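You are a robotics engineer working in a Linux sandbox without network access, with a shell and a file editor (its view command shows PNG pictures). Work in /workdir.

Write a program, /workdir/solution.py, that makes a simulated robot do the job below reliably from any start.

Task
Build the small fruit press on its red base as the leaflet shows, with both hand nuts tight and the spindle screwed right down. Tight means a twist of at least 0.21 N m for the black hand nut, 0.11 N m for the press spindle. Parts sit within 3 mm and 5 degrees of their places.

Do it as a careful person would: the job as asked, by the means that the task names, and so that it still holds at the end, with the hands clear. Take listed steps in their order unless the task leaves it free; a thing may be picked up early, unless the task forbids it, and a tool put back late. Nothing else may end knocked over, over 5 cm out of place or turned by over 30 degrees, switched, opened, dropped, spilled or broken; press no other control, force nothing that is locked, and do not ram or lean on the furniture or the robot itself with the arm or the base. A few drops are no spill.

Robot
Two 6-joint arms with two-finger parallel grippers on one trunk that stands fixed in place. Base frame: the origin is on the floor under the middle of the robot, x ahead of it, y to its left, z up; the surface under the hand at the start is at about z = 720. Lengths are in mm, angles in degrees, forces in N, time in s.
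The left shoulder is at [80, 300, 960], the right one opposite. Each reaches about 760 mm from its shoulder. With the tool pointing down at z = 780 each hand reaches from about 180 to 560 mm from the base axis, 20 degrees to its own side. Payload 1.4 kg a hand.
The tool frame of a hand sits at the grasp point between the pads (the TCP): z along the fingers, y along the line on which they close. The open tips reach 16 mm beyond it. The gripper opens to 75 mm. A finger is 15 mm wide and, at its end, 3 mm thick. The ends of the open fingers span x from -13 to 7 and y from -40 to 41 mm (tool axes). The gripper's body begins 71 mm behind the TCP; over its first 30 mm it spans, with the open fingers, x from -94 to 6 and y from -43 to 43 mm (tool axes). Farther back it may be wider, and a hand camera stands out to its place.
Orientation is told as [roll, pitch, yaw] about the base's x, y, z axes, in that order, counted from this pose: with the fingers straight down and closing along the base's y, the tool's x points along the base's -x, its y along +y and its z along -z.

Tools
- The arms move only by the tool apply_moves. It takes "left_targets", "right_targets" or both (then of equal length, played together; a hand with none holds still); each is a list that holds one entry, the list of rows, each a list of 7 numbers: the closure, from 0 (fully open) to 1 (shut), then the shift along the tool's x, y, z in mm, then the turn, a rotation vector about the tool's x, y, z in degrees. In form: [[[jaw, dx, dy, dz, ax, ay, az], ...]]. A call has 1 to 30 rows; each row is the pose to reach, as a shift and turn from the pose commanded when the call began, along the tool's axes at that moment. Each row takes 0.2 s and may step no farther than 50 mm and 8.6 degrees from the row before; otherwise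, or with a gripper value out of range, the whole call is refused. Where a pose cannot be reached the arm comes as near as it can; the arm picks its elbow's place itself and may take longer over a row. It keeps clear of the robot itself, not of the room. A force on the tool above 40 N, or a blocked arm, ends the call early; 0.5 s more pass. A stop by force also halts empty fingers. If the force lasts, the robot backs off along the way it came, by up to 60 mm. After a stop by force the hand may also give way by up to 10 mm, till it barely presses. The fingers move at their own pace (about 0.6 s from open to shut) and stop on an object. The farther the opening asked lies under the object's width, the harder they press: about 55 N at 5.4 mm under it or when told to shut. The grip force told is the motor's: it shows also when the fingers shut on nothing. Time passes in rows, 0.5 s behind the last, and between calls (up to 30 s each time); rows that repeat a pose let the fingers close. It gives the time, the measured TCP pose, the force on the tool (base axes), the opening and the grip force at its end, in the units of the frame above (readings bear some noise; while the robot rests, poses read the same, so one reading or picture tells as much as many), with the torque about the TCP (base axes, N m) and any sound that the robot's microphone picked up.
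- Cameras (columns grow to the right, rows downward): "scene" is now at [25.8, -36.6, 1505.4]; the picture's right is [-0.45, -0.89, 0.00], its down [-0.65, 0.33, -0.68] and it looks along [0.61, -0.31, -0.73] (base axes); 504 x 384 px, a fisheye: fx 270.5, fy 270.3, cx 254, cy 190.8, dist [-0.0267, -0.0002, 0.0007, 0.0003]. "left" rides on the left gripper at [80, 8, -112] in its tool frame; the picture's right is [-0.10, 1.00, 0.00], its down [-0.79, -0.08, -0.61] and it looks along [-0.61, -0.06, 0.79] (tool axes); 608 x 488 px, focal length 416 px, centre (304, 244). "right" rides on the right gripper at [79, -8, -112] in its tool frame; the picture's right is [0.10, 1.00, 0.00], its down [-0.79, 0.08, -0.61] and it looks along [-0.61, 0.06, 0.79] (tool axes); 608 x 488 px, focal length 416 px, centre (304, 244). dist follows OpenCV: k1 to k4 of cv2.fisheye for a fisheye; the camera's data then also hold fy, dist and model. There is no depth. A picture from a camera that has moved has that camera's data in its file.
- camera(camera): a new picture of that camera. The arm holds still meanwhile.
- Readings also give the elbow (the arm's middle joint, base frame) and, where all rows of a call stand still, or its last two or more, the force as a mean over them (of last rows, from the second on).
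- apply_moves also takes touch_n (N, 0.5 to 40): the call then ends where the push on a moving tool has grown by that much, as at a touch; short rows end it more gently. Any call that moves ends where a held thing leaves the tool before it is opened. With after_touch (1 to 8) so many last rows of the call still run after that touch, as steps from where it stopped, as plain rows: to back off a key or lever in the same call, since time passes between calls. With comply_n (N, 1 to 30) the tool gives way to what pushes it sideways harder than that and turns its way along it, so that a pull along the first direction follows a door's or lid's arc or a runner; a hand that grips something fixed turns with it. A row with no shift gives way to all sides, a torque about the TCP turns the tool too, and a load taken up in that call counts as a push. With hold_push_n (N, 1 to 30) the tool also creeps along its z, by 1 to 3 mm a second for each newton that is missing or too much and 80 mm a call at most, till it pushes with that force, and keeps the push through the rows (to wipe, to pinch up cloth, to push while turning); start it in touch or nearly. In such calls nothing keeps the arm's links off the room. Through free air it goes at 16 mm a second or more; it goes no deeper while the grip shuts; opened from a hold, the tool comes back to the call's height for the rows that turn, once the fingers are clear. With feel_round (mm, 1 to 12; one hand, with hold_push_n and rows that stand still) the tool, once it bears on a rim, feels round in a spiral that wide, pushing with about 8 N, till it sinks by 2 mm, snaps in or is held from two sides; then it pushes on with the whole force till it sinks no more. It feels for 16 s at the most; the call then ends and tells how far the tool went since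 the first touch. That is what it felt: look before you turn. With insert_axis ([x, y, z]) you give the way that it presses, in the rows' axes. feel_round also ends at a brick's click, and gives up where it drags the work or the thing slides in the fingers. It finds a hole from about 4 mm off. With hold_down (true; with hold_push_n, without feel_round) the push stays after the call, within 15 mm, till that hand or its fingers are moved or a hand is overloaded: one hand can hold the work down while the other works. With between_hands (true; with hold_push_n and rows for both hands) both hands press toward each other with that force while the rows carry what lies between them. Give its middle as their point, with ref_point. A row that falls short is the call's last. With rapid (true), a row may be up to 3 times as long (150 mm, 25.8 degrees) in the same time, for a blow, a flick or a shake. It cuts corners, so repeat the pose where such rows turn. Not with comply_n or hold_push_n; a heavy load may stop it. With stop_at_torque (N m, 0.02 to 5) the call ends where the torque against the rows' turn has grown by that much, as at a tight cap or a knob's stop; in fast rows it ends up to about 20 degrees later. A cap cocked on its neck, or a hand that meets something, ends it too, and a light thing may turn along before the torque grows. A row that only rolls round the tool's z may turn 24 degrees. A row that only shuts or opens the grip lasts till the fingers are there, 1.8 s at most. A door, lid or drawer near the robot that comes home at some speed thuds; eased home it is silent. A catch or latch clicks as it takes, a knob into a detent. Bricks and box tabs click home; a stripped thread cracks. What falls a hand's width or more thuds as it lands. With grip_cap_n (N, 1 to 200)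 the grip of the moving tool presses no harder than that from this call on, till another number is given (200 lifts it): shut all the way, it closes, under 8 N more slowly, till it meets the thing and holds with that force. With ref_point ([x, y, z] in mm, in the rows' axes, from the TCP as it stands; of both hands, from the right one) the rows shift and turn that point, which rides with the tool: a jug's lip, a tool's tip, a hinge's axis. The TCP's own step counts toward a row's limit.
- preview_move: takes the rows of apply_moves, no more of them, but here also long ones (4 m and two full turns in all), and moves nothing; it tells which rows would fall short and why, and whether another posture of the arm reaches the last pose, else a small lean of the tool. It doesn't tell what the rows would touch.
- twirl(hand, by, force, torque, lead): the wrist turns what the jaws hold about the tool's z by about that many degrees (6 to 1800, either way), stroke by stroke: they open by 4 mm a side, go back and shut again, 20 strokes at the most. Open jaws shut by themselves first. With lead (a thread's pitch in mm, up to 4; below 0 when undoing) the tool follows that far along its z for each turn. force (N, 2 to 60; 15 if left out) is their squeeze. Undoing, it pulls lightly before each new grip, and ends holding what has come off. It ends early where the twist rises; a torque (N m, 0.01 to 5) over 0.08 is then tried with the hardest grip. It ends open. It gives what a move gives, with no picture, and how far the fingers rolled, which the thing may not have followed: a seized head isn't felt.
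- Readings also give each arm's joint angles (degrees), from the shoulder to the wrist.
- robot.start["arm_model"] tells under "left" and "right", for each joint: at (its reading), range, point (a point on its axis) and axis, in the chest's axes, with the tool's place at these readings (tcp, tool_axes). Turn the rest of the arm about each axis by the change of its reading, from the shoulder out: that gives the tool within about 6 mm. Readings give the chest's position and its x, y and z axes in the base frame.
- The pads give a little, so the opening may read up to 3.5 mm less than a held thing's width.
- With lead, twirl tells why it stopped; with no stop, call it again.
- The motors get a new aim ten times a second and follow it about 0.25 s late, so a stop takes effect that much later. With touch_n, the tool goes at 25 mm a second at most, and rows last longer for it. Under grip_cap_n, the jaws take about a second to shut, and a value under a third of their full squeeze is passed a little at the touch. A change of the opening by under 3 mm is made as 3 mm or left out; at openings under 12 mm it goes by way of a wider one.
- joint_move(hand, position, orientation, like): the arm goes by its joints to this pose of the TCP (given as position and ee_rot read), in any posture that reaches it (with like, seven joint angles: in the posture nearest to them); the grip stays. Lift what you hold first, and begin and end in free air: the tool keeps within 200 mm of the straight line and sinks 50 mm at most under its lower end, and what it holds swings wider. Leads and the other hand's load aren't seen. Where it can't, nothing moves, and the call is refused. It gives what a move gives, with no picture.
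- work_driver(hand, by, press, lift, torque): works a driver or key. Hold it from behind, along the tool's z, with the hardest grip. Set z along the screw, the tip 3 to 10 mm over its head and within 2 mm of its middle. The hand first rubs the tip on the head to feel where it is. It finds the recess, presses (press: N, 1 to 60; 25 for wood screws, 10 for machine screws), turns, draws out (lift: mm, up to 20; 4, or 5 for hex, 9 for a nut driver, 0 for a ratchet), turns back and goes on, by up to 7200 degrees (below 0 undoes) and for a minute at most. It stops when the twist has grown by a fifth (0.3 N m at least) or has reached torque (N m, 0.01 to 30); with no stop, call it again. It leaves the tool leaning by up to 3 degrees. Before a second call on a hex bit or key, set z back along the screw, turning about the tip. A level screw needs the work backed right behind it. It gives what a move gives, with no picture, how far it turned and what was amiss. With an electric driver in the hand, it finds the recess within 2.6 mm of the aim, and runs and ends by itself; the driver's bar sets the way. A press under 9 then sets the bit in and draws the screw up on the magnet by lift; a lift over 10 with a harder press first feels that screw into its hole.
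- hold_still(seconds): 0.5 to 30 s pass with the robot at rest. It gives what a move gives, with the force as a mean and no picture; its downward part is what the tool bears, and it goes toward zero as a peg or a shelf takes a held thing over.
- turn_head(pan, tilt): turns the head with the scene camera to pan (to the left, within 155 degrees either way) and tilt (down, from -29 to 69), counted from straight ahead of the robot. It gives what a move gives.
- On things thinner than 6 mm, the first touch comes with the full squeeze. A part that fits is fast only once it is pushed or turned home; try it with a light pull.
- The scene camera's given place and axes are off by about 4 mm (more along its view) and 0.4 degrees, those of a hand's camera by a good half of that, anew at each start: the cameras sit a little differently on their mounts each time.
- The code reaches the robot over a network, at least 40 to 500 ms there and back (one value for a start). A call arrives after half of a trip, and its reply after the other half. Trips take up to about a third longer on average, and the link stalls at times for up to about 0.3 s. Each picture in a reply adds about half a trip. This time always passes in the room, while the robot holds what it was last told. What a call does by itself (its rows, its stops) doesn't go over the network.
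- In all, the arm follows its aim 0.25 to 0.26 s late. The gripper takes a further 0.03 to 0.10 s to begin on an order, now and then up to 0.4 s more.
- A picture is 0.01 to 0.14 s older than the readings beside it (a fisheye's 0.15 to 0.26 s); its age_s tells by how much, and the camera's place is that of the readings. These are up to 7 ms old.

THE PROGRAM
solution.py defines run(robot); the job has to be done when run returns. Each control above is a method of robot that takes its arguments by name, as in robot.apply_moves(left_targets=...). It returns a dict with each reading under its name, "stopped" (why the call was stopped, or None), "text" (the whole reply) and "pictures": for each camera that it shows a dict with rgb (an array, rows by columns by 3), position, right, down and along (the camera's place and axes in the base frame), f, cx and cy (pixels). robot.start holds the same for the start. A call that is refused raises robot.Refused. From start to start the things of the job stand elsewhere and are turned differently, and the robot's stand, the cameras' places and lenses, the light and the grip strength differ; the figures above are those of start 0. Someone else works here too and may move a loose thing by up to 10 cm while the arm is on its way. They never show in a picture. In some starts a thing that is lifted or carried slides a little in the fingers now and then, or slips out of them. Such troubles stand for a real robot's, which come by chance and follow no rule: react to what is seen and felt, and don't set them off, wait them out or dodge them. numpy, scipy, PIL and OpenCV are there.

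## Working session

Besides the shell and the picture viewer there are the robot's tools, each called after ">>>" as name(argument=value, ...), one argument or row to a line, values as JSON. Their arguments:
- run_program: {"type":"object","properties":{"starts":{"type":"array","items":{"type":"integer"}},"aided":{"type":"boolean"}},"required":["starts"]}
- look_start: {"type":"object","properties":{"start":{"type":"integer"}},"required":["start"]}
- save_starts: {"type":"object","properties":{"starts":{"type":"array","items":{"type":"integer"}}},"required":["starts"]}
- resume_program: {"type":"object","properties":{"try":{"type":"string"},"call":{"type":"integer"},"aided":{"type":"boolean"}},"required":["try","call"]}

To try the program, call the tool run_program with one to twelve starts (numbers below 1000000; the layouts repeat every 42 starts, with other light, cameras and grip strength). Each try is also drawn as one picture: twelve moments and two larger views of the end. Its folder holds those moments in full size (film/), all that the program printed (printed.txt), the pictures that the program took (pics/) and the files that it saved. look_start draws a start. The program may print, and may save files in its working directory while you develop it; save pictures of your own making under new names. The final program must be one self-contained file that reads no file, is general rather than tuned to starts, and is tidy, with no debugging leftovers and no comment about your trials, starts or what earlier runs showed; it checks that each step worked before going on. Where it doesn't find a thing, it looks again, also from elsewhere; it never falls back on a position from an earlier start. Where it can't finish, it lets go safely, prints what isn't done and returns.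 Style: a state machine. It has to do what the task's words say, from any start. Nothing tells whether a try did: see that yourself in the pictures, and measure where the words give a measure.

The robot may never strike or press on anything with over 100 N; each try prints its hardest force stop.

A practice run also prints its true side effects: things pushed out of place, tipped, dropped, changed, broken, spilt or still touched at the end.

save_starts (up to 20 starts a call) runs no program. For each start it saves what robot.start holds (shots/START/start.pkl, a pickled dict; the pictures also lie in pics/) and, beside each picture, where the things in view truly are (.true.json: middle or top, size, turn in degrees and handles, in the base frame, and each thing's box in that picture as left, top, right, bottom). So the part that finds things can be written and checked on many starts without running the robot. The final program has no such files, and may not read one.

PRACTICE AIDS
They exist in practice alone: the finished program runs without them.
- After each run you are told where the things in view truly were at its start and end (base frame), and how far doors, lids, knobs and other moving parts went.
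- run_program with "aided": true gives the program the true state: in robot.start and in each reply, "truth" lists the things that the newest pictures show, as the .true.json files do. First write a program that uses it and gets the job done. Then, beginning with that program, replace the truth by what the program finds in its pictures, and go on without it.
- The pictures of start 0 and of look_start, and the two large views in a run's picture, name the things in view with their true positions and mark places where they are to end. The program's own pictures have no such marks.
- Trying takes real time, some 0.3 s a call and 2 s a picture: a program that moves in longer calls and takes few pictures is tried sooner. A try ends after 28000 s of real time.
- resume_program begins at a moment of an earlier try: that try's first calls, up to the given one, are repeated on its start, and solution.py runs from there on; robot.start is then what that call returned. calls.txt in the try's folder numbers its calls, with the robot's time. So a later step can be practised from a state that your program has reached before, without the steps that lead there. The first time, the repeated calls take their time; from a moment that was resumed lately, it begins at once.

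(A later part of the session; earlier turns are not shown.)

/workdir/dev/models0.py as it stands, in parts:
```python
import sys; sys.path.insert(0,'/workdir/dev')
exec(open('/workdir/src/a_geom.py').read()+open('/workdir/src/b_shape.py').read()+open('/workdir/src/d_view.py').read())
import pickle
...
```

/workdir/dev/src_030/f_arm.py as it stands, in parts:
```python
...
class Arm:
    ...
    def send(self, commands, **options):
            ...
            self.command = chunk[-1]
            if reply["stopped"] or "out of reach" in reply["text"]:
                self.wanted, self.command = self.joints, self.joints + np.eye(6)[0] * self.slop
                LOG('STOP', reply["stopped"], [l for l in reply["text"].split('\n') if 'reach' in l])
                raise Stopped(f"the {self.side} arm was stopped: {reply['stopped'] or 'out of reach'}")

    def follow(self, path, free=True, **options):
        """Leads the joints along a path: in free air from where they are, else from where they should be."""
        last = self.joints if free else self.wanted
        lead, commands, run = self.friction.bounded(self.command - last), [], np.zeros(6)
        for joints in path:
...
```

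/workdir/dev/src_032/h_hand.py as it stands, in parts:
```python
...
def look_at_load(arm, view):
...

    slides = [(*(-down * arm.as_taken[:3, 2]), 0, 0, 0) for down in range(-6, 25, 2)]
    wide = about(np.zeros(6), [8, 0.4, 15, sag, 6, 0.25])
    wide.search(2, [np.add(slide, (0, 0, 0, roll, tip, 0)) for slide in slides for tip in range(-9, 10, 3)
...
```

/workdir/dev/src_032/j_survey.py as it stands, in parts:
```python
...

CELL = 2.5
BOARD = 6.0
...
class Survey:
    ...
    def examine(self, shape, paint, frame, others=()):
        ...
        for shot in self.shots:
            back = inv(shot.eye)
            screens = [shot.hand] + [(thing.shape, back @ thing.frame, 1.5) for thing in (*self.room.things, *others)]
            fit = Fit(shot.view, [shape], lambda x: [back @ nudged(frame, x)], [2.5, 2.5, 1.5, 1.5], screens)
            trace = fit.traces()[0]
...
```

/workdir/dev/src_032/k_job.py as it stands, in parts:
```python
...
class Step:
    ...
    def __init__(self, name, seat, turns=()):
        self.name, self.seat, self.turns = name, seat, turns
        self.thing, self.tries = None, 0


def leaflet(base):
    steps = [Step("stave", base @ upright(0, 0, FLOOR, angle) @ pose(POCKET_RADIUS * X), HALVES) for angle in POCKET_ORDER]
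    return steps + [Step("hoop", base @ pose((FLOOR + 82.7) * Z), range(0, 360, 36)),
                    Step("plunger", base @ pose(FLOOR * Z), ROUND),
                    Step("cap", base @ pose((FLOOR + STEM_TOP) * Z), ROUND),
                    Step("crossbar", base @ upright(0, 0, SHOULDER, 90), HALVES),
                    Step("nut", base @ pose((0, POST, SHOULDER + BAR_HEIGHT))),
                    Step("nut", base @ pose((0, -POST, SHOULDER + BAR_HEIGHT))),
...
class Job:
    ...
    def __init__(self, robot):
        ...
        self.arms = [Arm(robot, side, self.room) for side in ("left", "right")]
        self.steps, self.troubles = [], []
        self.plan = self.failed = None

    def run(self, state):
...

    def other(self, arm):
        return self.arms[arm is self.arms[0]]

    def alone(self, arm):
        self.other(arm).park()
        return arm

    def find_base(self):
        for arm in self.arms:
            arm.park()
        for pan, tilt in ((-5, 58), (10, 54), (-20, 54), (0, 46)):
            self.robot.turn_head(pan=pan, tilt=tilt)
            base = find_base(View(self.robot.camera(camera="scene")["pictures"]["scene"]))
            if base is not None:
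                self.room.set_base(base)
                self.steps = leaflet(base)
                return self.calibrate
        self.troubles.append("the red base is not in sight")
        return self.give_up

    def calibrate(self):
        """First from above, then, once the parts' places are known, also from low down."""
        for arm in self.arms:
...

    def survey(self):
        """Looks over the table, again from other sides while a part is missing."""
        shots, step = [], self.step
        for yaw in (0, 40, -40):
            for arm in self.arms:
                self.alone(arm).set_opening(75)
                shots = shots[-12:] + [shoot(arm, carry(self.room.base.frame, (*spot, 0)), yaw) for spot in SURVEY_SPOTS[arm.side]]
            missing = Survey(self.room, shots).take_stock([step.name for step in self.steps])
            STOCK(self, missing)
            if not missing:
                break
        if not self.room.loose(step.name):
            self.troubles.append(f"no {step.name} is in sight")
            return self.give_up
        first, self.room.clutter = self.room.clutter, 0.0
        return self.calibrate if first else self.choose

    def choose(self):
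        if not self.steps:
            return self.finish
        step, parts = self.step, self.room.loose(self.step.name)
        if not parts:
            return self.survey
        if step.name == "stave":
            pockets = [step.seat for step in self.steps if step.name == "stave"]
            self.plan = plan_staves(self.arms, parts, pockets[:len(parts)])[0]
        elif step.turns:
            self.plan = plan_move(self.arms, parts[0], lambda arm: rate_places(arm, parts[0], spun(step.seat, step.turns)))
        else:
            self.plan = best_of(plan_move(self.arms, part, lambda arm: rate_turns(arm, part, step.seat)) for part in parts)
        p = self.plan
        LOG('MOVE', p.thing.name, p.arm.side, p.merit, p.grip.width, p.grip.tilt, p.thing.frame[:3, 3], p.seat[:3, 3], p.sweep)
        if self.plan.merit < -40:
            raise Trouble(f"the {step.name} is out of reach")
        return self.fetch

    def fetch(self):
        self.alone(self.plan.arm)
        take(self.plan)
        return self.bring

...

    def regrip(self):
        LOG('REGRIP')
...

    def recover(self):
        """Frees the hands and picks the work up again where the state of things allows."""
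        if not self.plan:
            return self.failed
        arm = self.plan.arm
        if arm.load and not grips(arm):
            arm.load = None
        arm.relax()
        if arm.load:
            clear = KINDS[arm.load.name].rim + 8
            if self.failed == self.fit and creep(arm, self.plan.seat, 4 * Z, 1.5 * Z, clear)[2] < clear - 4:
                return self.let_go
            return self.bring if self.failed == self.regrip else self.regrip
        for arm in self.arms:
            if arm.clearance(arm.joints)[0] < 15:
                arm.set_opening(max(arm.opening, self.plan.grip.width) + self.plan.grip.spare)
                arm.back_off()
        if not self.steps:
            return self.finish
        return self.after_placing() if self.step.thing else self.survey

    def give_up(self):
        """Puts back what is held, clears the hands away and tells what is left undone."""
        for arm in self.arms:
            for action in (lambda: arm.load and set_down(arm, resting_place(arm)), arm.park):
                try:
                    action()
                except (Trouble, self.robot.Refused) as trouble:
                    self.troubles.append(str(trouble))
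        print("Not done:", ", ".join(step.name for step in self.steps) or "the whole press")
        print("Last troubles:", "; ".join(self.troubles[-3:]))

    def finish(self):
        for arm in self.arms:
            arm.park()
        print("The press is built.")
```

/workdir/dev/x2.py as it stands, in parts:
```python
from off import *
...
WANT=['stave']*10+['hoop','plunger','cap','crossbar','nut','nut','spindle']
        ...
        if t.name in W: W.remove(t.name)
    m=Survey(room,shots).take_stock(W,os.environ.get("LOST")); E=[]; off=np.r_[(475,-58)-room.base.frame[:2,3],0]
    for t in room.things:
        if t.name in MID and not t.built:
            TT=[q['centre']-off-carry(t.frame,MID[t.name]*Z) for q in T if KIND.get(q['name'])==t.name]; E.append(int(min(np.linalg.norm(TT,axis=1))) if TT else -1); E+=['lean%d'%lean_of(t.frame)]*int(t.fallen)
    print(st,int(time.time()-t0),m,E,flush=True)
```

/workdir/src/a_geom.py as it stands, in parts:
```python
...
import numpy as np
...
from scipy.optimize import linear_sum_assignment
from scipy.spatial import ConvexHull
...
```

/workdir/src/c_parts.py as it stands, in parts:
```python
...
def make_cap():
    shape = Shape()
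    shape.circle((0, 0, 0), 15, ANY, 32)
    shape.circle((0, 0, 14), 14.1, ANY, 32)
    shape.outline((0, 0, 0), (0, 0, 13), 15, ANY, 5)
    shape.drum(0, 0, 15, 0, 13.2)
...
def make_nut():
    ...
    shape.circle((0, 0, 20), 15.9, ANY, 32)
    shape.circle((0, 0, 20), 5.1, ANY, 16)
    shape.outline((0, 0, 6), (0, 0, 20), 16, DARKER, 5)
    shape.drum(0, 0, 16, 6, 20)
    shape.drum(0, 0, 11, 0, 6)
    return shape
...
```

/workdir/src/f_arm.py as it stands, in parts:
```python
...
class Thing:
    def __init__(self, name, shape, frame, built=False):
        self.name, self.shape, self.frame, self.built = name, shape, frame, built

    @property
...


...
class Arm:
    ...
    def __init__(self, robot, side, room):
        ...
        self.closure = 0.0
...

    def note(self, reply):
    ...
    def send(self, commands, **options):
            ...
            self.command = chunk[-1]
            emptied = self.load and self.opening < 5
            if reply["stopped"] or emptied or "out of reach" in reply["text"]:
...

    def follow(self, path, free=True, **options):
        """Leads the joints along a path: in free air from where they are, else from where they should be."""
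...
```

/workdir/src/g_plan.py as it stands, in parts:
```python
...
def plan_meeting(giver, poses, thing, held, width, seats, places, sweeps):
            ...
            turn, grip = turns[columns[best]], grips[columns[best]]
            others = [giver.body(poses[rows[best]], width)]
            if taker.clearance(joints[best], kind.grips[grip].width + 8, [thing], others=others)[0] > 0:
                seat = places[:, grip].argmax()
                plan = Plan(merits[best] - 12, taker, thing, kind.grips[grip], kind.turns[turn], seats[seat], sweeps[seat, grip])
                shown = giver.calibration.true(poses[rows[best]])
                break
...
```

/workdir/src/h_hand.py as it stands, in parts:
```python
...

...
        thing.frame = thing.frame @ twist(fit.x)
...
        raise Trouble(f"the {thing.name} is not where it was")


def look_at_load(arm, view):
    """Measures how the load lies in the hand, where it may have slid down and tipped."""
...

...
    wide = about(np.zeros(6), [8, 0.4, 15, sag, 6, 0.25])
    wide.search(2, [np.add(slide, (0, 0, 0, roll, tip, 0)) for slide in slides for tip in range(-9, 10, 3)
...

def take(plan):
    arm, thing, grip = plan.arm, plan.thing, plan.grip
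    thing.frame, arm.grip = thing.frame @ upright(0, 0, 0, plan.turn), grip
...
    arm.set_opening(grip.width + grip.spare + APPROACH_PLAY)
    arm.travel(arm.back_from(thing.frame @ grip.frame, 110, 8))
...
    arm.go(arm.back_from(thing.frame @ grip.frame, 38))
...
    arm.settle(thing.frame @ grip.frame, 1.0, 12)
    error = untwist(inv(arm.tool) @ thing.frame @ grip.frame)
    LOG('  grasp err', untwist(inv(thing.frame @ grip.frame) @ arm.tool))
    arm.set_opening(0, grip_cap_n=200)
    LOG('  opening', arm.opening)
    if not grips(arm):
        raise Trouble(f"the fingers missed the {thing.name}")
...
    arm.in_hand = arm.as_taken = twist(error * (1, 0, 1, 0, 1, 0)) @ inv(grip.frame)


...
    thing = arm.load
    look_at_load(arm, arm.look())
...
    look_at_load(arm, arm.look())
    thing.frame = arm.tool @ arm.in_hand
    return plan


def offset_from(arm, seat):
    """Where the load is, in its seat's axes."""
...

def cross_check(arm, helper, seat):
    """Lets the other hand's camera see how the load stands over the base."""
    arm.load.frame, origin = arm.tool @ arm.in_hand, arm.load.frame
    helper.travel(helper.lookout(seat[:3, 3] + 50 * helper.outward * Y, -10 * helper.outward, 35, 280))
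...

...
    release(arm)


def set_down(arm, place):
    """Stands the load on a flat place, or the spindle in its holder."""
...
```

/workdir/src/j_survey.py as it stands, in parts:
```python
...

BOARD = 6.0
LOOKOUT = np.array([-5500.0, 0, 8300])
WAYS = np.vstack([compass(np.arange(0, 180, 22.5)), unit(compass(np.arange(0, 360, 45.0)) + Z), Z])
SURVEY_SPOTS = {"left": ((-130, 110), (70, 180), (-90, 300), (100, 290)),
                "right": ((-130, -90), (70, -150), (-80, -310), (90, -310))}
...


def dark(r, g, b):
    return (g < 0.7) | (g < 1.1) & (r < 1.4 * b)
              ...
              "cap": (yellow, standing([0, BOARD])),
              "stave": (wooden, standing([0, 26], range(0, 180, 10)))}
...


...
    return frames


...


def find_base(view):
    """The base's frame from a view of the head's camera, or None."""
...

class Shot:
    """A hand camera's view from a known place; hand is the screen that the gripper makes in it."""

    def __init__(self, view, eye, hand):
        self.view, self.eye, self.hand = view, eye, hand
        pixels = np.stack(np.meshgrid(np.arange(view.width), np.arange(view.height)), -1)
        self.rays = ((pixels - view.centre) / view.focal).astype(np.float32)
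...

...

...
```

```bash
cd /workdir
python3 - <<'E'
def sub(f,a,b):
    s=open(f).read(); assert s.count(a)==1,(f,a,s.count(a)); open(f,'w').write(s.replace(a,b))
def cut(f,a,b,new):
    s=open(f).read(); i=s.index(a); j=s.index(b,i) if b else len(s); open(f,'w').write(s[:i]+new+s[j:])
cut('src/h_hand.py','def update(','def look_at_load(','''def update(arm, thing, sigma, reach):
    """Looks where exactly a thing is. One that the other hand holds is there even if it is hard to make out."""
    fit = fit_thing(arm, arm.look(), thing, sigma, reach)
    if fit.found[0] >= 15 and fit.share[0] > 0.58:
        thing.frame = thing.frame @ twist(fit.x)
    elif thing is not arm.partner.load:
        raise Trouble(f"the {thing.name} is not where it was")


''')
cut('src/h_hand.py','def take(plan):','def offset_from(','''def take(plan):
    arm, thing, grip = plan.arm, plan.thing, plan.grip
    thing.frame, arm.grip = thing.frame @ upright(0, 0, 0, plan.turn), grip
    spin = 0.01 if KINDS[thing.name].turns == ROUND else 3
    doubt = np.array([6, 6, 6, 2.5, 2.5, spin] if thing.fallen else [10, 10, 3.5, 0.7, 0.7, spin])
    arm.set_opening(grip.width + grip.spare + APPROACH_PLAY)
    arm.travel(arm.back_from(thing.frame @ grip.frame, 110, 8))
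    update(arm, thing, doubt, 25)
    arm.go(arm.back_from(thing.frame @ grip.frame, 38))
    update(arm, thing, np.minimum(0.6 * doubt, [2.5, 2.5, 2.5, 1.5, 1.5, 1]), 6)
    arm.settle(thing.frame @ grip.frame, 1.0, 12)
    error = untwist(inv(arm.tool) @ thing.frame @ grip.frame)
    LOG('  grasp err', untwist(inv(thing.frame @ grip.frame) @ arm.tool))
    arm.set_opening(0, grip_cap_n=200)
    LOG('  opening', arm.opening)
    if not grips(arm):
        raise Trouble(f"the fingers missed the {thing.name}")
    arm.load, arm.origin = thing, arm.tool
    arm.in_hand = arm.as_taken = twist(error * (1, 0, 1, 0, 1, 0)) @ inv(grip.frame)


def present(arm, rate, dice):
    """Holds the load out to the other arm. Gives that arm's plan for it."""
    thing = arm.load
    look_at_load(arm, arm.look())
    shown, plan = plan_meeting(arm, meeting_poses(arm, dice), thing, arm.in_hand, arm.grip.width, *rate(arm.partner))
    LOG('MEET', arm.side, plan.merit, plan.grip and (plan.grip.width, plan.grip.tilt, shown[:3, 3], lean_of(shown)))
    if plan.merit < -40:
        raise Trouble(f"the {thing.name} can't be passed to the other hand")
    arm.travel(shown)
    look_at_load(arm, arm.look())
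    thing.frame = arm.tool @ arm.in_hand
    return plan


''')
sub('src/h_hand.py','''    slides = [(*(-down * arm.as_taken[:3, 2]), 0, 0, 0) for down in range(-6, 25, 2)]
''','''    way = arm.tool[2, :3] * (1, 0, 1)
    slides = [(*(-down * unit(way)), 0, 0, 0) for down in range(-6, 25, 2)]
''')
sub('src/h_hand.py','''def set_down(arm, place):''','''def put_back(arm):
    """Lays the load down as it was found."""
    arm.travel(arm.column(arm.origin, 30))
    arm.go(shifted(arm.origin, 2 * Z), 6)
    release(arm)


def set_down(arm, place):''')
sub('src/f_arm.py','''        self.partner = self.load = self.grip = self.in_hand = self.as_taken = None
''','''        self.partner = self.load = self.grip = self.origin = self.in_hand = self.as_taken = None
''')
sub('src/f_arm.py','''        self.name, self.shape, self.frame, self.built = name, shape, frame, built
''','''        self.name, self.shape, self.frame, self.built = name, shape, frame, built

    @property
    def fallen(self):
        return lean_of(self.frame) > 5
''')

# ---- survey
cut('src/j_survey.py','CELL = 2.5','def dark(','''BOARD = 6.0
LOOKOUT = np.array([-5500.0, 0, 8300])
WAYS = np.vstack([compass(np.arange(0, 180, 22.5)), unit(compass(np.arange(0, 360, 45.0)) + Z), Z])
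SURVEY_SPOTS = {"left": ((-130, 110), (70, 180), (-90, 300), (100, 290)),
                "right": ((-130, -90), (70, -150), (-80, -310), (90, -310))}
TABLE_AREA = np.array([(-265, -520), (205, 360)])
PRESS_AREA = np.array([(-120, -140), (120, 140)])


''')
sub('src/j_survey.py','''def find_base(view):''','''def tumbles(name):
    """The frames of a part that lies or leans in any way, with its middle over the origin and its lowest edge at 0."""
    step, lowest, highest, spins = TUMBLES[name]
    shape, frames = KINDS[name].shape, []
    lengthwise = rot(-90 * Y) if name == "crossbar" else np.eye(3)
    for lean in np.arange(lowest, highest + 1, step):
        yaws = np.linspace(0, 360, int(360 * abs(np.sin(np.radians(lean))) / step) + 1, endpoint=False)
        for yaw, spin in itertools.product(yaws, np.arange(spins) * 180 / spins):
            rotation = rot(yaw * Z) @ rot(lean * Y) @ rot(spin * Z) @ lengthwise
            x, y, _ = rotation @ shape.middle
            frames.append(pose((-x, -y, -(shape.points @ rotation[2]).min()), rotation))
    return frames


def flipped(shape, frame):
    return turned(frame, 180 * frame[:3, 0], carry(frame, shape.middle))


def find_base(view):''')
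sub('src/j_survey.py','''              "stave": (wooden, standing([0, 26], range(0, 180, 10)))}
''','''              "stave": (wooden, standing([0, 26], range(0, 180, 10)))}
# For each part: the step and the range of its long axis's lean, and how many turns about that axis to try.
TUMBLES = {"crossbar": (5, 55, 90, 6), "hoop": (6, 0, 72, 1), "plunger": (8, 4, 116, 1), "nut": (18, 0, 180, 1),
           "spindle": (14, 14, 154, 9), "cap": (18, 0, 180, 1), "stave": (9, 9, 90, 6)}
''')
cut('src/j_survey.py','class Shot:','    def examine(','''class Shot:
    """A hand camera's view from a known place; hand is the screen that the gripper makes in it."""

    def __init__(self, view, eye, hand):
        self.view, self.eye, self.hand = view, eye, hand
        pixels = np.stack(np.meshgrid(np.arange(view.width), np.arange(view.height)), -1)
        self.rays = ((pixels - view.centre) / view.focal).astype(np.float32)
        self.free = np.float32(self.heights(hand[0], eye @ hand[1]) == 0)
        self.known = np.zeros(self.free.shape, np.float32)
        self.level = np.median(view.rgb[self.free > 0][:, 1])
        self.maps = {}

    def heights(self, shape, frame):
        """For each pixel, how high over the floor it meets a shape at this frame; 0 if it doesn't."""
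        coarse = self.rays[2::4, 2::4]
        far = carry(self.eye, 900 * np.c_[coarse.reshape(-1, 2), np.ones(coarse.size // 2)])
        shares = shape.cover(carry(inv(frame), far), (inv(frame) @ self.eye)[:3, 3], 2.5)
        heights = (shares > 0) * (far[:, 2] + shares * (self.eye[2, 3] - far[:, 2]))
        return cv2.resize(np.float32(heights).reshape(coarse.shape[:2]), None, fx=4, fy=4, interpolation=cv2.INTER_NEAREST)

    def evidence(self, cue):
        """How much each pixel shows a paint, or lies near an edge that runs in one of the WAYS; from 0 to 255."""
        if cue not in self.maps:
            if callable(cue):
                found = cue(*np.moveaxis(self.view.rgb / self.level, 2, 0)).astype(np.float32)
            else:
                x, y, z = (WAYS[cue] @ self.eye[:3, :3]).astype(np.float32)
                run = unit(np.stack([x, y]) - self.rays * z)
                found = self.view.edges(run[..., 1:], -run[..., :1])
            self.maps[cue] = np.uint8(255 * cv2.GaussianBlur(cv2.dilate(found, np.ones((3, 3))), (0, 0), 1.2))
        return self.maps[cue]

    def rectify(self, picture, corner, cell, size):
        """The picture as it falls on a level grid with its first cell at this corner."""
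        (fx, fy), (cx, cy), back = self.view.focal, self.view.centre, inv(self.eye)
        mapping = [[fx, 0, cx], [0, fy, cy], [0, 0, 1]] @ np.c_[cell * back[:3, 1], cell * back[:3, 0], carry(back, corner)]
        return cv2.warpPerspective(picture, mapping, size[::-1], flags=cv2.INTER_LINEAR | cv2.WARP_INVERSE_MAP)


def shoot(arm, spot, yaw, distance=390):
    """Looks at a spot on the table from well above, if it can with the hand turned by about yaw."""
    arm.travel(arm.lookout(spot, yaw, 5, distance))
    view = arm.look()
    arm.sight_base(view)
    SHOT(arm)
    return Shot(view, arm.eye, arm.screens()[0])


class Lattice:
    """What the shots show at the cells of a box over the table.

    Known things blot out what lies behind them; in a flat box, also what lies before them.
    """

    RIM = 135

    def __init__(self, shots, origin, area, cell, height=0):
        self.shots, self.cell, self.rim = shots, cell, int(self.RIM / cell)
        self.corner = origin + (*area[0], 0)
        self.size = (int(height / cell) + 1, *((area[1] - area[0]) / cell).astype(int).tolist())
        self.volumes = {}

    def layer(self, cue, level):
        """For each cell at this level, how well the shots that see it agree on the cue."""
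        corner = self.corner + self.cell * np.array([-self.rim, -self.rim, level])
        grid = corner, self.cell, tuple(count + 2 * self.rim for count in self.size[1:])
        total, weight = 0.0, 0.3
        for shot in self.shots:
            free = shot.free * (shot.known < (corner[2] + 4 if self.size[0] > 1 else TABLE))
            total, weight = total + shot.rectify(free * shot.evidence(cue), *grid), weight + shot.rectify(free, *grid)
        return total / weight

    def support(self, points, cues):
        """For each cell, the mean evidence for the cues at these points about it."""
        (levels, rows, columns), total = self.size, np.zeros(self.size, np.uint16)
        for (i, j, k), cue in zip((np.round(points / self.cell).astype(int) + (self.rim, self.rim, 0)).tolist(), cues):
            if cue not in self.volumes:
                self.volumes[cue] = np.zeros((levels + 2 * self.rim, rows + 2 * self.rim, columns + 2 * self.rim), np.uint8), set()
            volume, filled = self.volumes[cue]
            for level in set(range(k, k + levels)) - filled:
                volume[level] = self.layer(cue, level)
                filled.add(level)
            total += volume[k:k + levels, i:i + rows, j:j + columns]
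        return total * np.float32(1 / 255 / len(points))

    def scores(self, shape, paint, rest):
        eye = carry(inv(rest), LOOKOUT)
        points, sides = shape.seen_from(eye)
        seen = np.flatnonzero(shape.cover(points, eye) == 0)
        seen = seen[np.linspace(0, len(seen) - 1, min(len(seen), 45 if self.size[0] > 1 else 250)).astype(int)]
        ways = np.abs(shape.tangents[seen] @ rest[:3, :3].T @ WAYS.T).argmax(1).tolist()
        edge, inner = (np.maximum(carry(rest, at[seen]), (-np.inf, -np.inf, 0)) for at in (points, points + 2 * sides))
        return self.support(edge, ways) * (0.3 + self.support(inner[::3], itertools.repeat(paint)))

    def candidates(self, shape, paint, rests):
        """The shape's frames where it fits better than all round, from the likeliest on."""
        best, choice = np.zeros(self.size, np.float32), np.zeros(self.size, int)
        for index, rest in enumerate(rests):
            scores = self.scores(shape, paint, rest)
            choice[scores > best] = index
            np.maximum(best, scores, out=best)
        peaks = np.argwhere((best > 0) & (best == maximum_filter(best, (3, *[int(22.5 / self.cell)] * 2))))
        for k, i, j in sorted(peaks, key=lambda at: -best[tuple(at)]):
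            yield pose(self.corner + self.cell * np.array([i, j, k])) @ rests[choice[k, i, j]]


class JointFit(Fit):
    """Fits the whole pose of one shape to several shots at once."""

    def __init__(self, shots, shape, frame, sigma, things):
        self.shots, self.things = shots, things
        self.place = lambda x: frame @ pose(shape.middle) @ twist(x) @ pose(-shape.middle)
        backs = np.array([inv(shot.eye) for shot in shots])
        super().__init__(None, [shape] * len(shots), lambda x: backs @ self.place(x), sigma)

    def traces(self):
        return [Trace(shot.view, shape, frame, shot.screens(self.things))
                for shot, shape, frame in zip(self.shots, self.shapes, self.scene(self.x))]


def nudged(frame, x):
    return shifted(turned(frame, x[3] * Z, frame[:3, 3]), x[:3])


def overlap(shape, frame, thing):
    skin, cores = (thing.shape.distance(carry(inv(thing.frame) @ frame, points)) < -2
                   for points in (shape.points[::2], [middle for _, middle, _ in shape.solids]))
    return skin.mean() > 0.08 or cores.mean() > 0.3


class Match:
    """A shape's frame, and how many of its visible samples lay on edges."""

    def __init__(self, frame, found, expected):
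        self.frame = frame
        self.merit = found - 1.5 * (expected - found)
        self.share = found / (expected + 12)


class Survey:
    """Seeks the parts in several shots at once."""

    def __init__(self, room, shots):
        self.room, self.shots, self.origin = room, shots, room.base.frame[:3, 3]

    def mask(self, thing):
        for shot in self.shots:
            shot.known = np.maximum(shot.known, shot.heights(thing.shape, thing.frame))

    def add(self, thing):
        self.room.add(thing)
        self.mask(thing)

    def vacant(self, shape, frame):
        return not any(overlap(shape, frame, thing) for thing in self.room.things)

    def borne(self, shape, frame):
        """Tells if a shape at this frame has something to rest on."""
        points = carry(frame, shape.points)
        gaps = [thing.shape.distance(carry(inv(thing.frame), points - 4 * Z)).min() for thing in self.room.things]
        return points[:, 2].min() < TABLE + BOARD + 6 or min(gaps) < 5

    def candidates(self, shape, paint, rests, count, area=TABLE_AREA, cell=2.5, height=0):
        """The likeliest frames of the shape, leaving out the places of the things that are known."""
        frames = Lattice(self.shots, self.origin, area, cell, height).candidates(shape, paint, rests)
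        return list(itertools.islice((f for f in frames if self.vacant(shape, f) and self.borne(shape, f)), count))

''')
sub('src/j_survey.py','''    def evidence(self, cue):''','''    def screens(self, things):
        return [self.hand] + [(thing.shape, inv(self.eye) @ thing.frame, 1.5) for thing in things]

    def evidence(self, cue):''')
sub('src/j_survey.py','''            back = inv(shot.eye)
            screens = [shot.hand] + [(thing.shape, back @ thing.frame, 1.5) for thing in (*self.room.things, *others)]
''','''            back, screens = inv(shot.eye), shot.screens([*self.room.things, *others])
''')
cut('src/j_survey.py','    def find(self','XXXX' and None,'''    def fallen_matches(self, name, paint):
        """Seeks a part that lies or leans anyhow, on the table or on the press."""
        kind, rests, matches = KINDS[name], tumbles(name), []
        shape, sigma = kind.shape, [4, 4, 4, 6, 6, 0.01 if kind.turns == ROUND else 10]
        for area, height in ((TABLE_AREA, 28), (PRESS_AREA, 200)):
            for frame in self.candidates(shape, paint, rests, 8, area, 4, height):
                centre = carry(frame, shape.middle)
                shots = [shot for shot in self.shots if shot.view.within(shot.view.project(carry(inv(shot.eye), centre)), -30)]
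                for start in (frame, flipped(shape, frame)):
                    fit = JointFit(shots, shape, start, sigma, self.room.things).refine((5, 3, 2, 1.2))
                    matches.append(self.examine(shape, paint, fit.place(fit.x)))
        return matches

    def find(self, name, count, lost):
        """Seeks so many parts standing; also fallen, if one was lost or they don't all stand."""
        shape, (paint, rests), enough = KINDS[name].shape, APPEARANCE[name], 0.76 if name == "stave" else 0.64
        LOG('  find', name)
        matches = [self.examine(shape, paint, frame) for frame in self.candidates(shape, paint, rests, count + 4)]
        if lost == name or lost and sum(match.share > enough for match in matches) < count:
            matches += self.fallen_matches(name, paint)
        for match in sorted(matches, key=lambda match: -match.merit):
            if count and match.share > enough and self.vacant(shape, match.frame):
                self.add(Thing(name, shape, match.frame))
                count -= 1

    def take_stock(self, wanted, lost):
        """Replaces the room's loose things by those that the shots show. Tells which wanted parts are missing."""
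        room = self.room
        racks, holders = room.named("rack"), room.named("holder")
        room.things[:] = [thing for thing in room.things if thing.built]
        for shot in self.shots:
            shot.known[:] = 0
        for thing in room.things:
            self.mask(thing)
        if "stave" in wanted:
            self.find_racks([rack.frame for rack in racks])
        else:
            for rack in racks:
                self.add(rack)
        missing = []
        for name in APPEARANCE:
            if wanted.count(name) > len(room.loose(name)):
                self.find(name, wanted.count(name) - len(room.loose(name)), lost)
            missing += [name] * (wanted.count(name) - len(room.loose(name)))
        room.things += [Thing("holder", make_holder(), spindle.frame) for spindle in room.loose("spindle")
                        if not spindle.fallen] or holders
        return missing


''')
sub('src/a_geom.py','from scipy.optimize','from scipy.ndimage import maximum_filter\nfrom scipy.optimize')
E
cd dev && sed -i 's/take_stock(W)/take_stock(W,os.environ.get("LOST"))/; s/^import time,core/import time,core,os/' x2.py && sed -i "s/E.append(int(min(np.linalg.norm(TT,axis=1))) if TT else -1)/E.append(int(min(np.linalg.norm(TT,axis=1))) if TT else -1); E+=['lean%d'%lean_of(t.frame)]*int(t.fallen)/" x2.py && python3 x2.py 032_19,032_23,032_29; LOST=stave python3 x2.py 031_16:1,031_18:1; LOST=plunger python3 x2.py 032_26:1
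```

```text
19 24 ['nut', 'nut'] [0, 0, 0, 0, 0, 0, 0, 0, 0, 0, 1, 1, 0, -1, 0]
23 23 ['nut', 'nut'] [1, 1, 0, 0, 0, 0, 1, 0, 0, 1, 0, 0, 1, -1, 1]
29 21 ['nut', 'nut'] [0, 0, 0, 0, 0, 0, 0, 1, 1, 1, 1, 1, 1, -1, 1]
16 76 [] [1, 1, 0, 1, 3, -1, 1, 2, 'lean71']
18 57 [] [0, 0, 0, 0, 0, 1, 1, 0, 0, 1, 0, 0, 1, 1, -1, 6, 1, 'lean105']
26 66 [] [1, 2, 'lean20', 3, 8, -1, 8]
```

```bash
cd /workdir && python3 - <<'E'
def sub(f,a,b):
    s=open(f).read(); assert s.count(a)==1,(f,a,s.count(a)); open(f,'w').write(s.replace(a,b))
sub('src/c_parts.py','''    shape.circle((0, 0, 20), 5.1, ANY, 16)
''','''    shape.circle((0, 0, 20), 5.1, ANY, 16)
    shape.circle((0, 0, 0), 5.1, ANY, 16)
    shape.circle((0, 0, 0), 11, ANY, 24)
''')
sub('src/c_parts.py','''    shape.circle((0, 0, 0), 15, ANY, 32)
''','''    shape.circle((0, 0, 0), 15, ANY, 32)
    shape.circle((0, 0, 0), 6.8, ANY, 20)
''')
E
cd dev; (python3 x2.py 032_19,032_23 & LOST=plunger python3 x2.py 032_26:1 v | tail -70; wait)
```

```text
19 25 [] [0, 0, 0, 0, 0, 0, 0, 0, 0, 0, 1, 1, 0, 1, 0, -1, 0]
23 20 [] [1, 1, 0, 0, 0, 0, 1, 0, 0, 1, 0, 0, 1, 0, 1, -1, 1]
  find crossbar
   exam [ 308.31 -140.36  720.  ] 86.0 306 306 0.96 0.92
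   exam [ 310.81 -120.36  720.  ] 86.0 229 341 0.65 0.76
   exam [313.31 -87.86 720.  ] 86.0 199 394 0.49 0.59
   exam [315.81 -37.86 720.  ] 86.0 180 431 0.41 0.43
   exam [ 300.81 -245.36  720.  ] 86.0 146 230 0.6 0.66
  find plunger
   exam [ 600.81 -247.86  720.  ] 0.0 217 472 0.45 0.97
   exam [550.81 229.64 720.  ] 0.0 162 553 0.29 0.89
   exam [623.31 242.14 720.  ] 0.0 177 539 0.32 0.91
   exam [493.31 129.64 720.  ] 0.0 201 673 0.29 0.99
   exam [ 428.31 -242.86  720.  ] 0.0 133 495 0.26 0.97
   exam [ 591.42 -248.23  737.43] 0.0 380 428 0.86 0.97
   exam [ 638.47 -248.17  875.77] 0.0 142 216 0.62 0.88
   exam [ 678.03 -183.62  759.54] -179.98 139 384 0.35 0.9
   exam [ 568.75 -186.08  847.48] -179.96 33 99 0.3 0.8
   exam [ 659.18 -251.02  768.74] 74.8 129 261 0.47 0.8
   exam [ 672.   -105.41  768.69] 76.02 153 360 0.41 0.71
   exam [ 653.66 -251.34  776.54] 89.9 131 266 0.47 0.85
   exam [ 666.89 -106.58  773.25] -92.04 135 347 0.38 0.71
   exam [451.7  129.61 753.61] 146.25 159 408 0.38 0.97
   exam [368.53 186.03 853.82] 146.24 27 98 0.25 0.99
   exam [439.89 130.54 764.46] 135.01 168 421 0.39 0.98
   exam [372.36 201.5  863.53] 135.0 37 101 0.33 0.97
   exam [348.11  47.69 794.33] 99.91 112 244 0.44 0.64
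   exam [373.62 -92.24 770.82] 100.04 137 294 0.45 0.82
   exam [372.62 114.96 780.95] 91.99 121 304 0.38 0.89
   exam [379.27 -27.59 758.44] 91.83 138 345 0.39 0.84
   exam [382.05  83.35 789.98] 83.98 129 297 0.42 0.71
   exam [370.28 -54.65 766.69] 83.7 113 322 0.34 0.81
   exam [372.23 115.43 781.4 ] 91.99 123 303 0.39 0.89
   exam [378.44 -26.66 759.27] 91.9 142 347 0.4 0.83
   exam [335.65  15.4  777.9 ] -179.99 127 258 0.47 0.58
   exam [474.64  13.68 769.91] 179.37 148 361 0.4 0.62
   exam [ 369.57 -126.4   773.7 ] -92.02 172 347 0.48 0.74
   exam [382.45  13.15 747.43] -92.11 160 338 0.46 0.67
   exam [343.97  14.16 770.81] 17.15 165 353 0.45 0.71
   exam [468.58  55.38 822.34] 17.2 122 293 0.4 0.65
   exam [351.4   40.68 796.59] 99.99 118 237 0.47 0.7
   exam [ 375.67 -100.42  767.38] 99.95 146 292 0.48 0.77
   exam [338.27  -8.94 795.18] 23.96 137 298 0.44 0.62
   exam [470.27  51.26 807.99] 24.0 144 298 0.46 0.57
   exam [336.99  17.37 773.14] -179.98 123 271 0.43 0.6
   exam [476.85  18.78 765.3 ] -179.78 156 363 0.42 0.63
  find nut
   exam [508.31 234.64 726.  ] 0.0 190 204 0.88 1.0
   exam [570.81 257.14 720.  ] 0.0 191 234 0.78 1.0
   exam [640.81 242.14 726.  ] 0.0 214 275 0.75 0.15
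   exam [673.31 249.64 726.  ] 0.0 165 320 0.5 0.43
   exam [ 490.81 -547.86  726.  ] 0.0 31 123 0.23 0.81
   exam [243.31 -77.86 720.  ] 0.0 49 150 0.3 0.88
  find spindle
   exam [638.31 242.14 726.  ] 0.0 211 241 0.83 0.85
   exam [ 678.31 -167.86  726.  ] 60.0 82 203 0.38 0.76
   exam [ 675.81 -190.36  726.  ] 12.0 66 162 0.38 0.8
   exam [ 240.81 -130.36  726.  ] 96.0 55 178 0.29 0.78
   exam [678.31  54.64 726.  ] 96.0 47 105 0.4 0.52
  find cap
   exam [453.31 249.64 720.  ] 0.0 81 82 0.86 1.0
   exam [463.31 162.14 726.  ] 0.0 62 157 0.37 0.31
   exam [545.81 164.64 720.  ] 0.0 131 262 0.48 0.51
   exam [ 383.31 -535.36  720.  ] 0.0 21 59 0.3 0.9
   exam [345.81 154.64 726.  ] 0.0 88 179 0.46 0.45
26 47 [] [1, 2, 'lean20', 2, 8, -1, 8]
```

```bash
cd /workdir && python3 - <<'E'
def sub(f,a,b):
    s=open(f).read(); assert s.count(a)==1,(f,a,s.count(a)); open(f,'w').write(s.replace(a,b))
def cut(f,a,b,new):
    s=open(f).read(); i=s.index(a); j=s.index(b,i) if b else len(s); open(f,'w').write(s[:i]+new+s[j:])
F='src/k_job.py'
sub(F,'''        self.thing, self.tries = None, 0
''','''        self.thing, self.tries = None, 0

    def rate(self, arm, thing):
        return rate_places(arm, thing, spun(self.seat, self.turns)) if self.turns else rate_turns(arm, thing, self.seat)

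    def filled_by(self, frame, rise=3.5):
        """Tells if a part at this frame stands on the seat, at most so much too high."""
        x, y, z = (frame - self.seat)[:3, 3]
        return np.hypot(x, y) < 3.5 and -3.5 < z < rise and lean_of(frame) < 4
''')
sub(F,'''        self.steps, self.troubles = [], []
        self.plan = self.failed = None
''','''        self.arms[0].partner, self.arms[1].partner = self.arms[::-1]
        self.steps, self.troubles = [], []
        self.plan = self.failed = self.loss = None
        self.dice = np.random.default_rng(0)
''')
cut(F,'    def other(self','    def find_base(','''    def alone(self, arm):
        arm.partner.park()
        return arm

    def rating(self, thing):
        """Rates for an arm all the free seats that the thing may go to; the sooner due, the better."""
        def rate(arm):
            rated = [step.rate(arm, thing) for step in self.steps if step.name == thing.name]
            seats, merits, sweeps = zip(*rated)
            return sum(seats, []), np.vstack([merit - 3 * rank for rank, merit in enumerate(merits)]), np.vstack(sweeps)
        return rate

    def adopt(self, plan):
        """Takes up a plan, and the step that its seat belongs to."""
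        self.plan = plan
        if plan.seat is not None:
            self.steps.sort(key=lambda step: np.linalg.norm((step.seat - plan.seat)[:3, 3]) > 1)

''')
cut(F,'    def survey(self','    def regrip(','''    def survey(self):
        """Looks over the table, and closely where a part was lost; again from other sides while a part is missing."""
        step, close, shots = self.step, [], []
        for arm in self.arms:
            self.alone(arm).set_opening(75)
            if self.loss is not None and np.linalg.norm((self.loss - arm.chain.points[0])[:2]) < 620:
                close += [shoot(arm, np.r_[self.loss[:2], TABLE + 20], yaw, 310) for yaw in (-45, 0, 45)]
        for yaw in (0, 40, -40):
            for arm in self.arms[::-1]:
                self.alone(arm)
                shots = shots[-12:] + [shoot(arm, carry(self.room.base.frame, (*spot, 0)), yaw) for spot in SURVEY_SPOTS[arm.side]]
            missing = Survey(self.room, close + shots).take_stock([step.name for step in self.steps], self.plan and step.name)
            STOCK(self, missing)
            if not missing:
                break
        parts, self.loss, self.room.clutter = self.room.loose(step.name), None, 0.0
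        if not parts:
            self.troubles.append(f"no {step.name} is in sight")
            return self.give_up
        if not self.plan:
            self.room.flat_places = [thing.frame for thing in self.room.things
                                     if thing.name in ("hoop", "plunger", "crossbar", "cap", "nut")]
            return self.calibrate
        for part in parts:
            if step.turns and step.filled_by(part.frame):
                step.thing = part
                return self.tick_off
        return self.choose

    def choose(self):
        """Picks the part, the arm and the grip for the step. A fallen part goes first, if need be by both hands."""
        if not self.steps:
            return self.finish
        name = self.step.name
        parts = self.room.loose(name)
        fallen = [part for part in parts if part.fallen]
        if not parts:
            return self.survey
        if name == "stave" and not fallen:
            plan = plan_staves(self.arms, parts, [step.seat for step in self.steps if step.name == name][:len(parts)])[0]
        else:
            plan = best_of(plan_move(self.arms, part, self.rating(part)) for part in fallen or parts)
        if plan.merit < (0 if fallen else -30):
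            plan = best_of([plan] + [plan_relay(arm, plan.thing, self.rating(plan.thing), self.dice) for arm in self.arms])
        LOG('MOVE', name, plan.arm.side, plan.merit, plan.grip and (plan.grip.width, plan.grip.tilt), plan.thing.frame[:3, 3], lean_of(plan.thing.frame), plan.seat is not None and plan.seat[:3, 3], plan.sweep)
        if plan.merit < -40:
            raise Trouble(f"the {name} is out of reach")
        self.adopt(plan)
        return self.fetch

    def fetch(self):
        arm = self.alone(self.plan.arm)
        take(self.plan)
        arm.go(arm.column(arm.tool, 30), 10)
        return self.hand_over if self.plan.seat is None else self.bring

    def hand_over(self):
        giver = self.plan.arm
        plan = present(giver, self.rating(giver.load), self.dice)
        take(plan)
        self.adopt(plan)
        release(giver)
        giver.park()
        return self.bring

    def bring(self):
        plan, name = self.plan, self.step.name
        self.step.tries += 1
        view = hover(plan.arm, plan.seat, KINDS[name].rim + 7)
        if self.step.tries < 3 and (holds_badly(plan.arm) or plan.arm.reach(holding_at(plan.arm, plan.seat, (0, 0, 0)))[1] < -2):
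            return self.regrip
        if name == "cap":
            plunger = self.room.named("plunger")[0]
            fit = fit_thing(plan.arm, view, plunger, [2, 2, 1, 0.3, 0.3, 0.01])
            if fit.share[0] > 0.6:
                plunger.frame = plunger.frame @ twist(fit.x)
                plan.seat = pose(carry(plunger.frame, STEM_TOP * Z), plan.seat[:3, :3])
        elif name == "crossbar":
            cross_check(plan.arm, plan.seat)
        return self.fit

''')
cut(F,'    def recover(self','    def finish(','''    def recover(self):
        """Frees the hands and picks the work up again where the state of things allows."""
        if not self.plan:
            return self.failed
        arm = self.plan.arm
        if arm.load and not grips(arm):
            arm.load, self.loss = None, arm.tool[:3, 3]
        arm.partner.load = None
        for hand in (arm.partner, arm):
            hand.relax()
            others = [hand.partner.body(hand.partner.joints, hand.partner.opening)]
            if hand.grip and not hand.load and hand.clearance(hand.joints, others=others)[0] < 15:
                hand.set_opening(max(hand.opening, hand.grip.width) + hand.grip.spare)
                hand.back_off()
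        if arm.load:
            self.alone(arm)
            if self.plan.seat is None:
                return self.hand_over
            clear = KINDS[arm.load.name].rim + 8
            if self.failed == self.fit and creep(arm, self.plan.seat, 4 * Z, 1.5 * Z, clear)[2] < clear - 4:
                return self.let_go
            return self.regrip if self.failed in (self.bring, self.fit) else self.bring
        if not self.steps:
            return self.finish
        if self.step.thing:
            return self.after_placing()
        self.room.clutter = CLUTTER
        return self.survey

    def give_up(self):
        """Puts down what is held, clears the hands away and tells what is left undone."""
        for arm in self.arms:
            for action in (self.unload, Arm.park):
                try:
                    action(arm)
                except (Trouble, self.robot.Refused) as trouble:
                    self.troubles.append(str(trouble))
        print("Not done:", ", ".join(step.name for step in self.steps) or "the whole press")
        print("Last troubles:", "; ".join(self.troubles[-3:]))

    def unload(self, arm):
        if arm.load and self.plan.seat is None:
            put_back(arm)
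        elif arm.load:
            set_down(arm, resting_place(arm))

''')
sub('src/h_hand.py','''def cross_check(arm, helper, seat):
    """Lets the other hand's camera see how the load stands over the base."""
''','''def cross_check(arm, seat):
    """Lets the other hand's camera see how the load stands over the base."""
    helper = arm.partner
''')
s=open('dev/j1.py').read()
open('dev/j1.py','w').write(s)
E
cat > dev/j2.py <<'E'
# drop tests: a shortened job in which parts are dropped on purpose
_send=Arm.send; DROP={'armed':False,'at':None}; DICE=[None]
def send(self,commands,**o):
    if DROP['armed'] and self.load and len(commands)>6:
        DROP['armed']=False; k=int(DICE[0].integers(1,min(len(commands)-2,17))); DROP['at']=(k,1-(self.grip.width+14)/75)
        name=self.load.name
        _send(self,commands[:k+3],**o); DROP['at']=None; LOG('DROPPED',name,'row',k,'of',len(commands),self.tool[:3,3])
        self.closure=1-(self.grip.width+14)/75; self.relax(); self.set_opening(0)
    _send(self,commands,**o)
Arm.send=send
class Dropping(Counting):
    def __getattr__(s,k):
        f=Counting.__getattr__(s,k)
        def g(**kw):
            if k=='apply_moves' and DROP['at']:
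                for key in kw:
                    if key.endswith('targets'):
                        for row in kw[key][0][DROP['at'][0]:]: row[0]=DROP['at'][1]
            return f(**kw)
        return g
class Test(Job):
    todo=None
    def choose(self):
        if self.todo is None:
            self.todo=list(TODO); self.done=[]
        if not self.todo: return self.finish
        self.steps.sort(key=lambda s:s.name!=self.todo[0])
        return Job.choose(self)
    def bring(self):
        if len(self.done)==self.dropped: self.dropped+=1; DROP['armed']=True
        return Job.bring(self)
    dropped=0
    def after_placing(self):
        return self.tick_off if self.step.name in THREAD_START else self.check
    def tick_off(self):
        if self.step.name in THREAD_START: self.step.thing.frame=self.step.seat@pose(THREAD_START[self.step.name]*Z)
        self.done.append((self.todo.pop(0),'ok',len(self.troubles))); LOG('DONE',self.done[-1]); self.troubles=self.troubles[:0]+['']*9
        return Job.tick_off(self)
    def give_up(self):
        if not self.todo: return Job.give_up(self)
        LOG('GIVEUP',self.troubles[-3:])
        for arm in self.arms:
            try: self.unload(arm)
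            except Trouble as t: LOG('unload',t)
        name=self.todo.pop(0); self.done.append((name,'FAIL',self.troubles[-1])); self.troubles=['']*9; self.dropped=len(self.done); DROP['armed']=False
        self.steps.pop(0); self.room.things[:]=[t for t in self.room.things]
        for t in self.room.loose(name):
            if t.fallen: t.built=True; t.name='junk'
        skip={'plunger':['cap'],'crossbar':['nut','spindle']}.get(name,[]); self.todo=[n for n in self.todo if n not in skip]; self.room.clutter=0
        return self.choose
TODO=['stave','stave','plunger','cap','crossbar','nut','spindle']
def run(robot):
    DICE[0]=np.random.default_rng(int(sum(robot.start['left_position'])*10+sum(robot.start['right_wrist_force'])*100)%100000)
    job=Test(Dropping(robot)); job.run(job.find_base); DUMP('looks.pkl',LOOKS); print([d[:2] for d in job.done]); LOG('END',job.done)
E
cat dev/sum.py | head -40; ./mk.sh dev/devlog.py dev/j1.py dev/j2.py
```

```text
import sys,re,glob
for run in sys.argv[1:]:
  for f in sorted(glob.glob(f'/workdir/runs/{run}*/log.txt'),key=lambda s:(len(s),s)):
    out=[];cur=None
    for l in open(f):
        w=l.split()
        if len(w)<2: continue
        if w[1]=='MOVE':
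            cur=dict(n=w[2][:3] if w[2]!='stave' else ('W' if w[5]=='31' else 'T'),a=w[3][0],t=w[6],k=0,x='');out.append(cur)
        elif cur is None: continue
        elif w[1] in('rock','peck','landed'): cur['k']+=1
        elif w[1]=='SLID': cur['x']+='s'
        elif w[1]=='TROUBLE': cur['x']+='D' if ('left the tool' in l or 'emptied' in l) else '!'
        elif w[1]=='REGRIP': cur['x']+='r'
    print(f.split('/')[-2],' '.join(f"{c['n']}{c['a']}{c['t']}:{c['k']}{c['x'][:6]}" for c in out[:26]))
```

```bash
cd /workdir && python3 - <<'E'
def sub(f,a,b):
    s=open(f).read(); assert s.count(a)==1,(f,a,s.count(a)); open(f,'w').write(s.replace(a,b))
def cut(f,a,b,new):
    s=open(f).read(); i=s.index(a); j=s.index(b,i) if b else len(s); open(f,'w').write(s[:i]+new+s[j:])
F='src/k_job.py'
sub(F,'''    def filled_by(self, frame, rise=3.5):
        """Tells if a part at this frame stands on the seat, at most so much too high."""
        x, y, z = (frame - self.seat)[:3, 3]
        return np.hypot(x, y) < 3.5 and -3.5 < z < rise and lean_of(frame) < 4
''','''    def filled_by(self, thing):
        return np.linalg.norm((thing.frame - self.seat)[:3, 3]) < 3.5 and not thing.fallen
''')
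sub(F,"step.filled_by(part.frame)","step.filled_by(part)")
sub(F,'''        for arm in self.arms:
            self.alone(arm).set_opening(75)
            if self.loss is not None and np.linalg.norm((self.loss - arm.chain.points[0])[:2]) < 620:
                close += [shoot(arm, np.r_[self.loss[:2], TABLE + 20], yaw, 310) for yaw in (-45, 0, 45)]
''','''        for arm in self.arms:
            arm.park()
            arm.set_opening(75)
        for arm in self.arms:
            if self.loss is not None and np.linalg.norm((self.loss - arm.chain.points[0])[:2]) < 620:
                self.alone(arm)
                close += [shoot(arm, np.r_[self.loss[:2], TABLE + 20], yaw, 310) for yaw in (-45, 0, 45)]
''')
sub(F,"Survey(self.room, close + shots).take_stock([step.name for step in self.steps], self.plan and step.name)","Survey(self.room, close + shots, bool(self.plan)).take_stock([step.name for step in self.steps], close and step.name)")
F='src/j_survey.py'
sub(F,'''    """Seeks the parts in several shots at once."""

    def __init__(self, room, shots):
        self.room, self.shots, self.origin = room, shots, room.base.frame[:3, 3]
''','''    """Seeks the parts in several shots at once. Once the work has begun, they may also have fallen over."""

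    def __init__(self, room, shots, begun):
        self.room, self.shots, self.begun, self.origin = room, shots, begun, room.base.frame[:3, 3]
''')
sub(F,"if lost == name or lost and sum(","if lost == name or self.begun and sum(")
cut('src/f_arm.py','            emptied = self.load','    def follow(','''            if reply["stopped"] or "out of reach" in reply["text"]:
                self.wanted, self.command = self.joints, self.joints + np.eye(6)[0] * self.slop
                LOG('STOP', reply["stopped"], [l for l in reply["text"].split('\\n') if 'reach' in l])
                raise Stopped(f"the {self.side} arm was stopped: {reply['stopped'] or 'out of reach'}")
            if self.load and self.opening < 5:
                raise Stopped(f"the {self.side} hand has lost the {self.load.name}")

''')
sub('src/g_plan.py','''            others = [giver.body(poses[rows[best]], width)]
            if taker.clearance(joints[best], kind.grips[grip].width + 8, [thing], others=others)[0] > 0:
''','''            body = giver.body(poses[rows[best]], width)
            if (taker.clearance(joints[best], kind.grips[grip].width + 8, [thing], others=[body])[0] > 0
                    and giver.room.clearance(carry(body.frame @ held, kind.shape.points), [thing]).min() > 25):
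''')
sub('src/g_plan.py',"shown = giver.calibration.true(poses[rows[best]])","shown = body.frame")
sub('dev/x2.py',"Survey(room,shots)","Survey(room,shots,bool(os.environ.get('LOST')))")
sub('dev/sum.py',"('W' if w[5]=='31' else 'T'),a=w[3][0],t=w[6]","('W' if '31' in w[5] else 'T'),a=w[3][0],t=w[6].strip(')')+'R'*('False' in l)")
sub('dev/sum.py',"'emptied' in l","'has lost' in l")
E
cd dev; cat > z4.py <<'E'
from ck import *
import core,time
def P(*a): print(*[round(float(x),1) if isinstance(x,(float,np.floating)) else x for x in a])
core.LOG=P; core.SAVE=lambda *a:0
def send(self,commands,**o):
    self.command=self.joints=np.array(commands[-1]); self.opening=self.grip.width-1 if self.closure==1 else 75*(1-self.closure)
    c=self.clearance(np.array(commands),ignore=[TH],others=[self.partner.body(self.partner.joints,self.partner.opening)])
    print('   send',self.side,len(commands),'clear %.1f'%c.min())
Arm.send=send; Arm.look=lambda s:None; Arm.sight_base=lambda s,v:True
core.update=lambda *a:None; core.look_at_load=lambda *a:None
def lying(name,x,y,yaw,pitch=90,spin=0):
    sh=KINDS[name].shape; Rm=rot(Z*yaw)@rot(Y*pitch)@rot(Z*spin); P=(sh.points@Rm.T); low=(P[:,2]-np.abs(sh.radii)*np.sin(np.radians(pitch))).min(); m=Rm@sh.middle
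    return pose((x-m[0],y-m[1],720-low),Rm)
job=load('/workdir/runs/032_start19/s14.pkl'); L,R=job.arms; L.partner=R; R.partner=L; job.dice=np.random.default_rng(0); job.room.flat_places=[]; job.loss=None
for a in job.arms: a.friction.state[:]=0; a.friction.learn=lambda *a:0
TH=job.room.loose('stave')[0]; TH.frame=lying('stave',330,40,20)
st=job.choose
for i in range(4):
    t=time.time(); print(st.__name__); st=st(); print('%.0f s'%(time.time()-t))
print(resting_place(job.plan.arm)); job.failed=job.bring; print(job.recover())
E
python3 z4.py
```

```text
choose
MOVE stave left 11.3 (31, 105) [283.02  22.9  725.9 ] 90.0 False 0
6 s
fetch
   send left 3 clear 22.1
  route 1 5.0 [22.12 21.04]
   send left 7 clear 21.0
   send left 6 clear 23.2
   send left 6 clear 2.5
  grasp err [-0. -0. -0.  0.  0. -0.]
   send left 3 clear 2.6
  opening 30
   send left 9 clear -5.1
0 s
hand_over
MEET left 6.4 (31, 15, array([391.8 ,  41.45, 994.62]), np.float64(147.03091119405656))
  route 1 6.7 [34. 45.]
   send left 17 clear 25.5
   send right 3 clear 45.0
  route 1 26.2 [45. 45.]
   send right 15 clear 45.0
   send right 6 clear 45.0
   send right 6 clear 33.2
  grasp err [-0. -0.  0.  0.  0.  0.]
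   send right 3 clear 33.2
  opening 30
   send left 2 clear -0.5
   send left 3 clear 24.4
   send left 7 clear 27.6
  route 1 15.5 [34.26 45.  ]
   send left 20 clear 45.0
2 s
bring
  route 1 11.1 [36.87 32.1 ]
   send right 17 clear 29.9
  hover [-0.  -0.  55.3 -0.   0.   0. ]
   send right 1 clear 32.1
   send right 5 clear 12.1
  hover [-0.  -0.  35.3 -0.   0.   0. ]
0 s
[[   1.      0.02    0.    477.8 ]
 [  -0.02    1.      0.   -245.83]
 [   0.      0.      1.    746.  ]
 [   0.      0.      0.      1.  ]]
   send left 2 clear 45.0
   send right 2 clear 12.1
<bound method Job.regrip of <core.Job object at 0x7f42cf463620>>
```

```bash
cd /workdir && ./mk.sh dev/devlog.py dev/j1.py dev/j2.py
```

```text
(no output)
```

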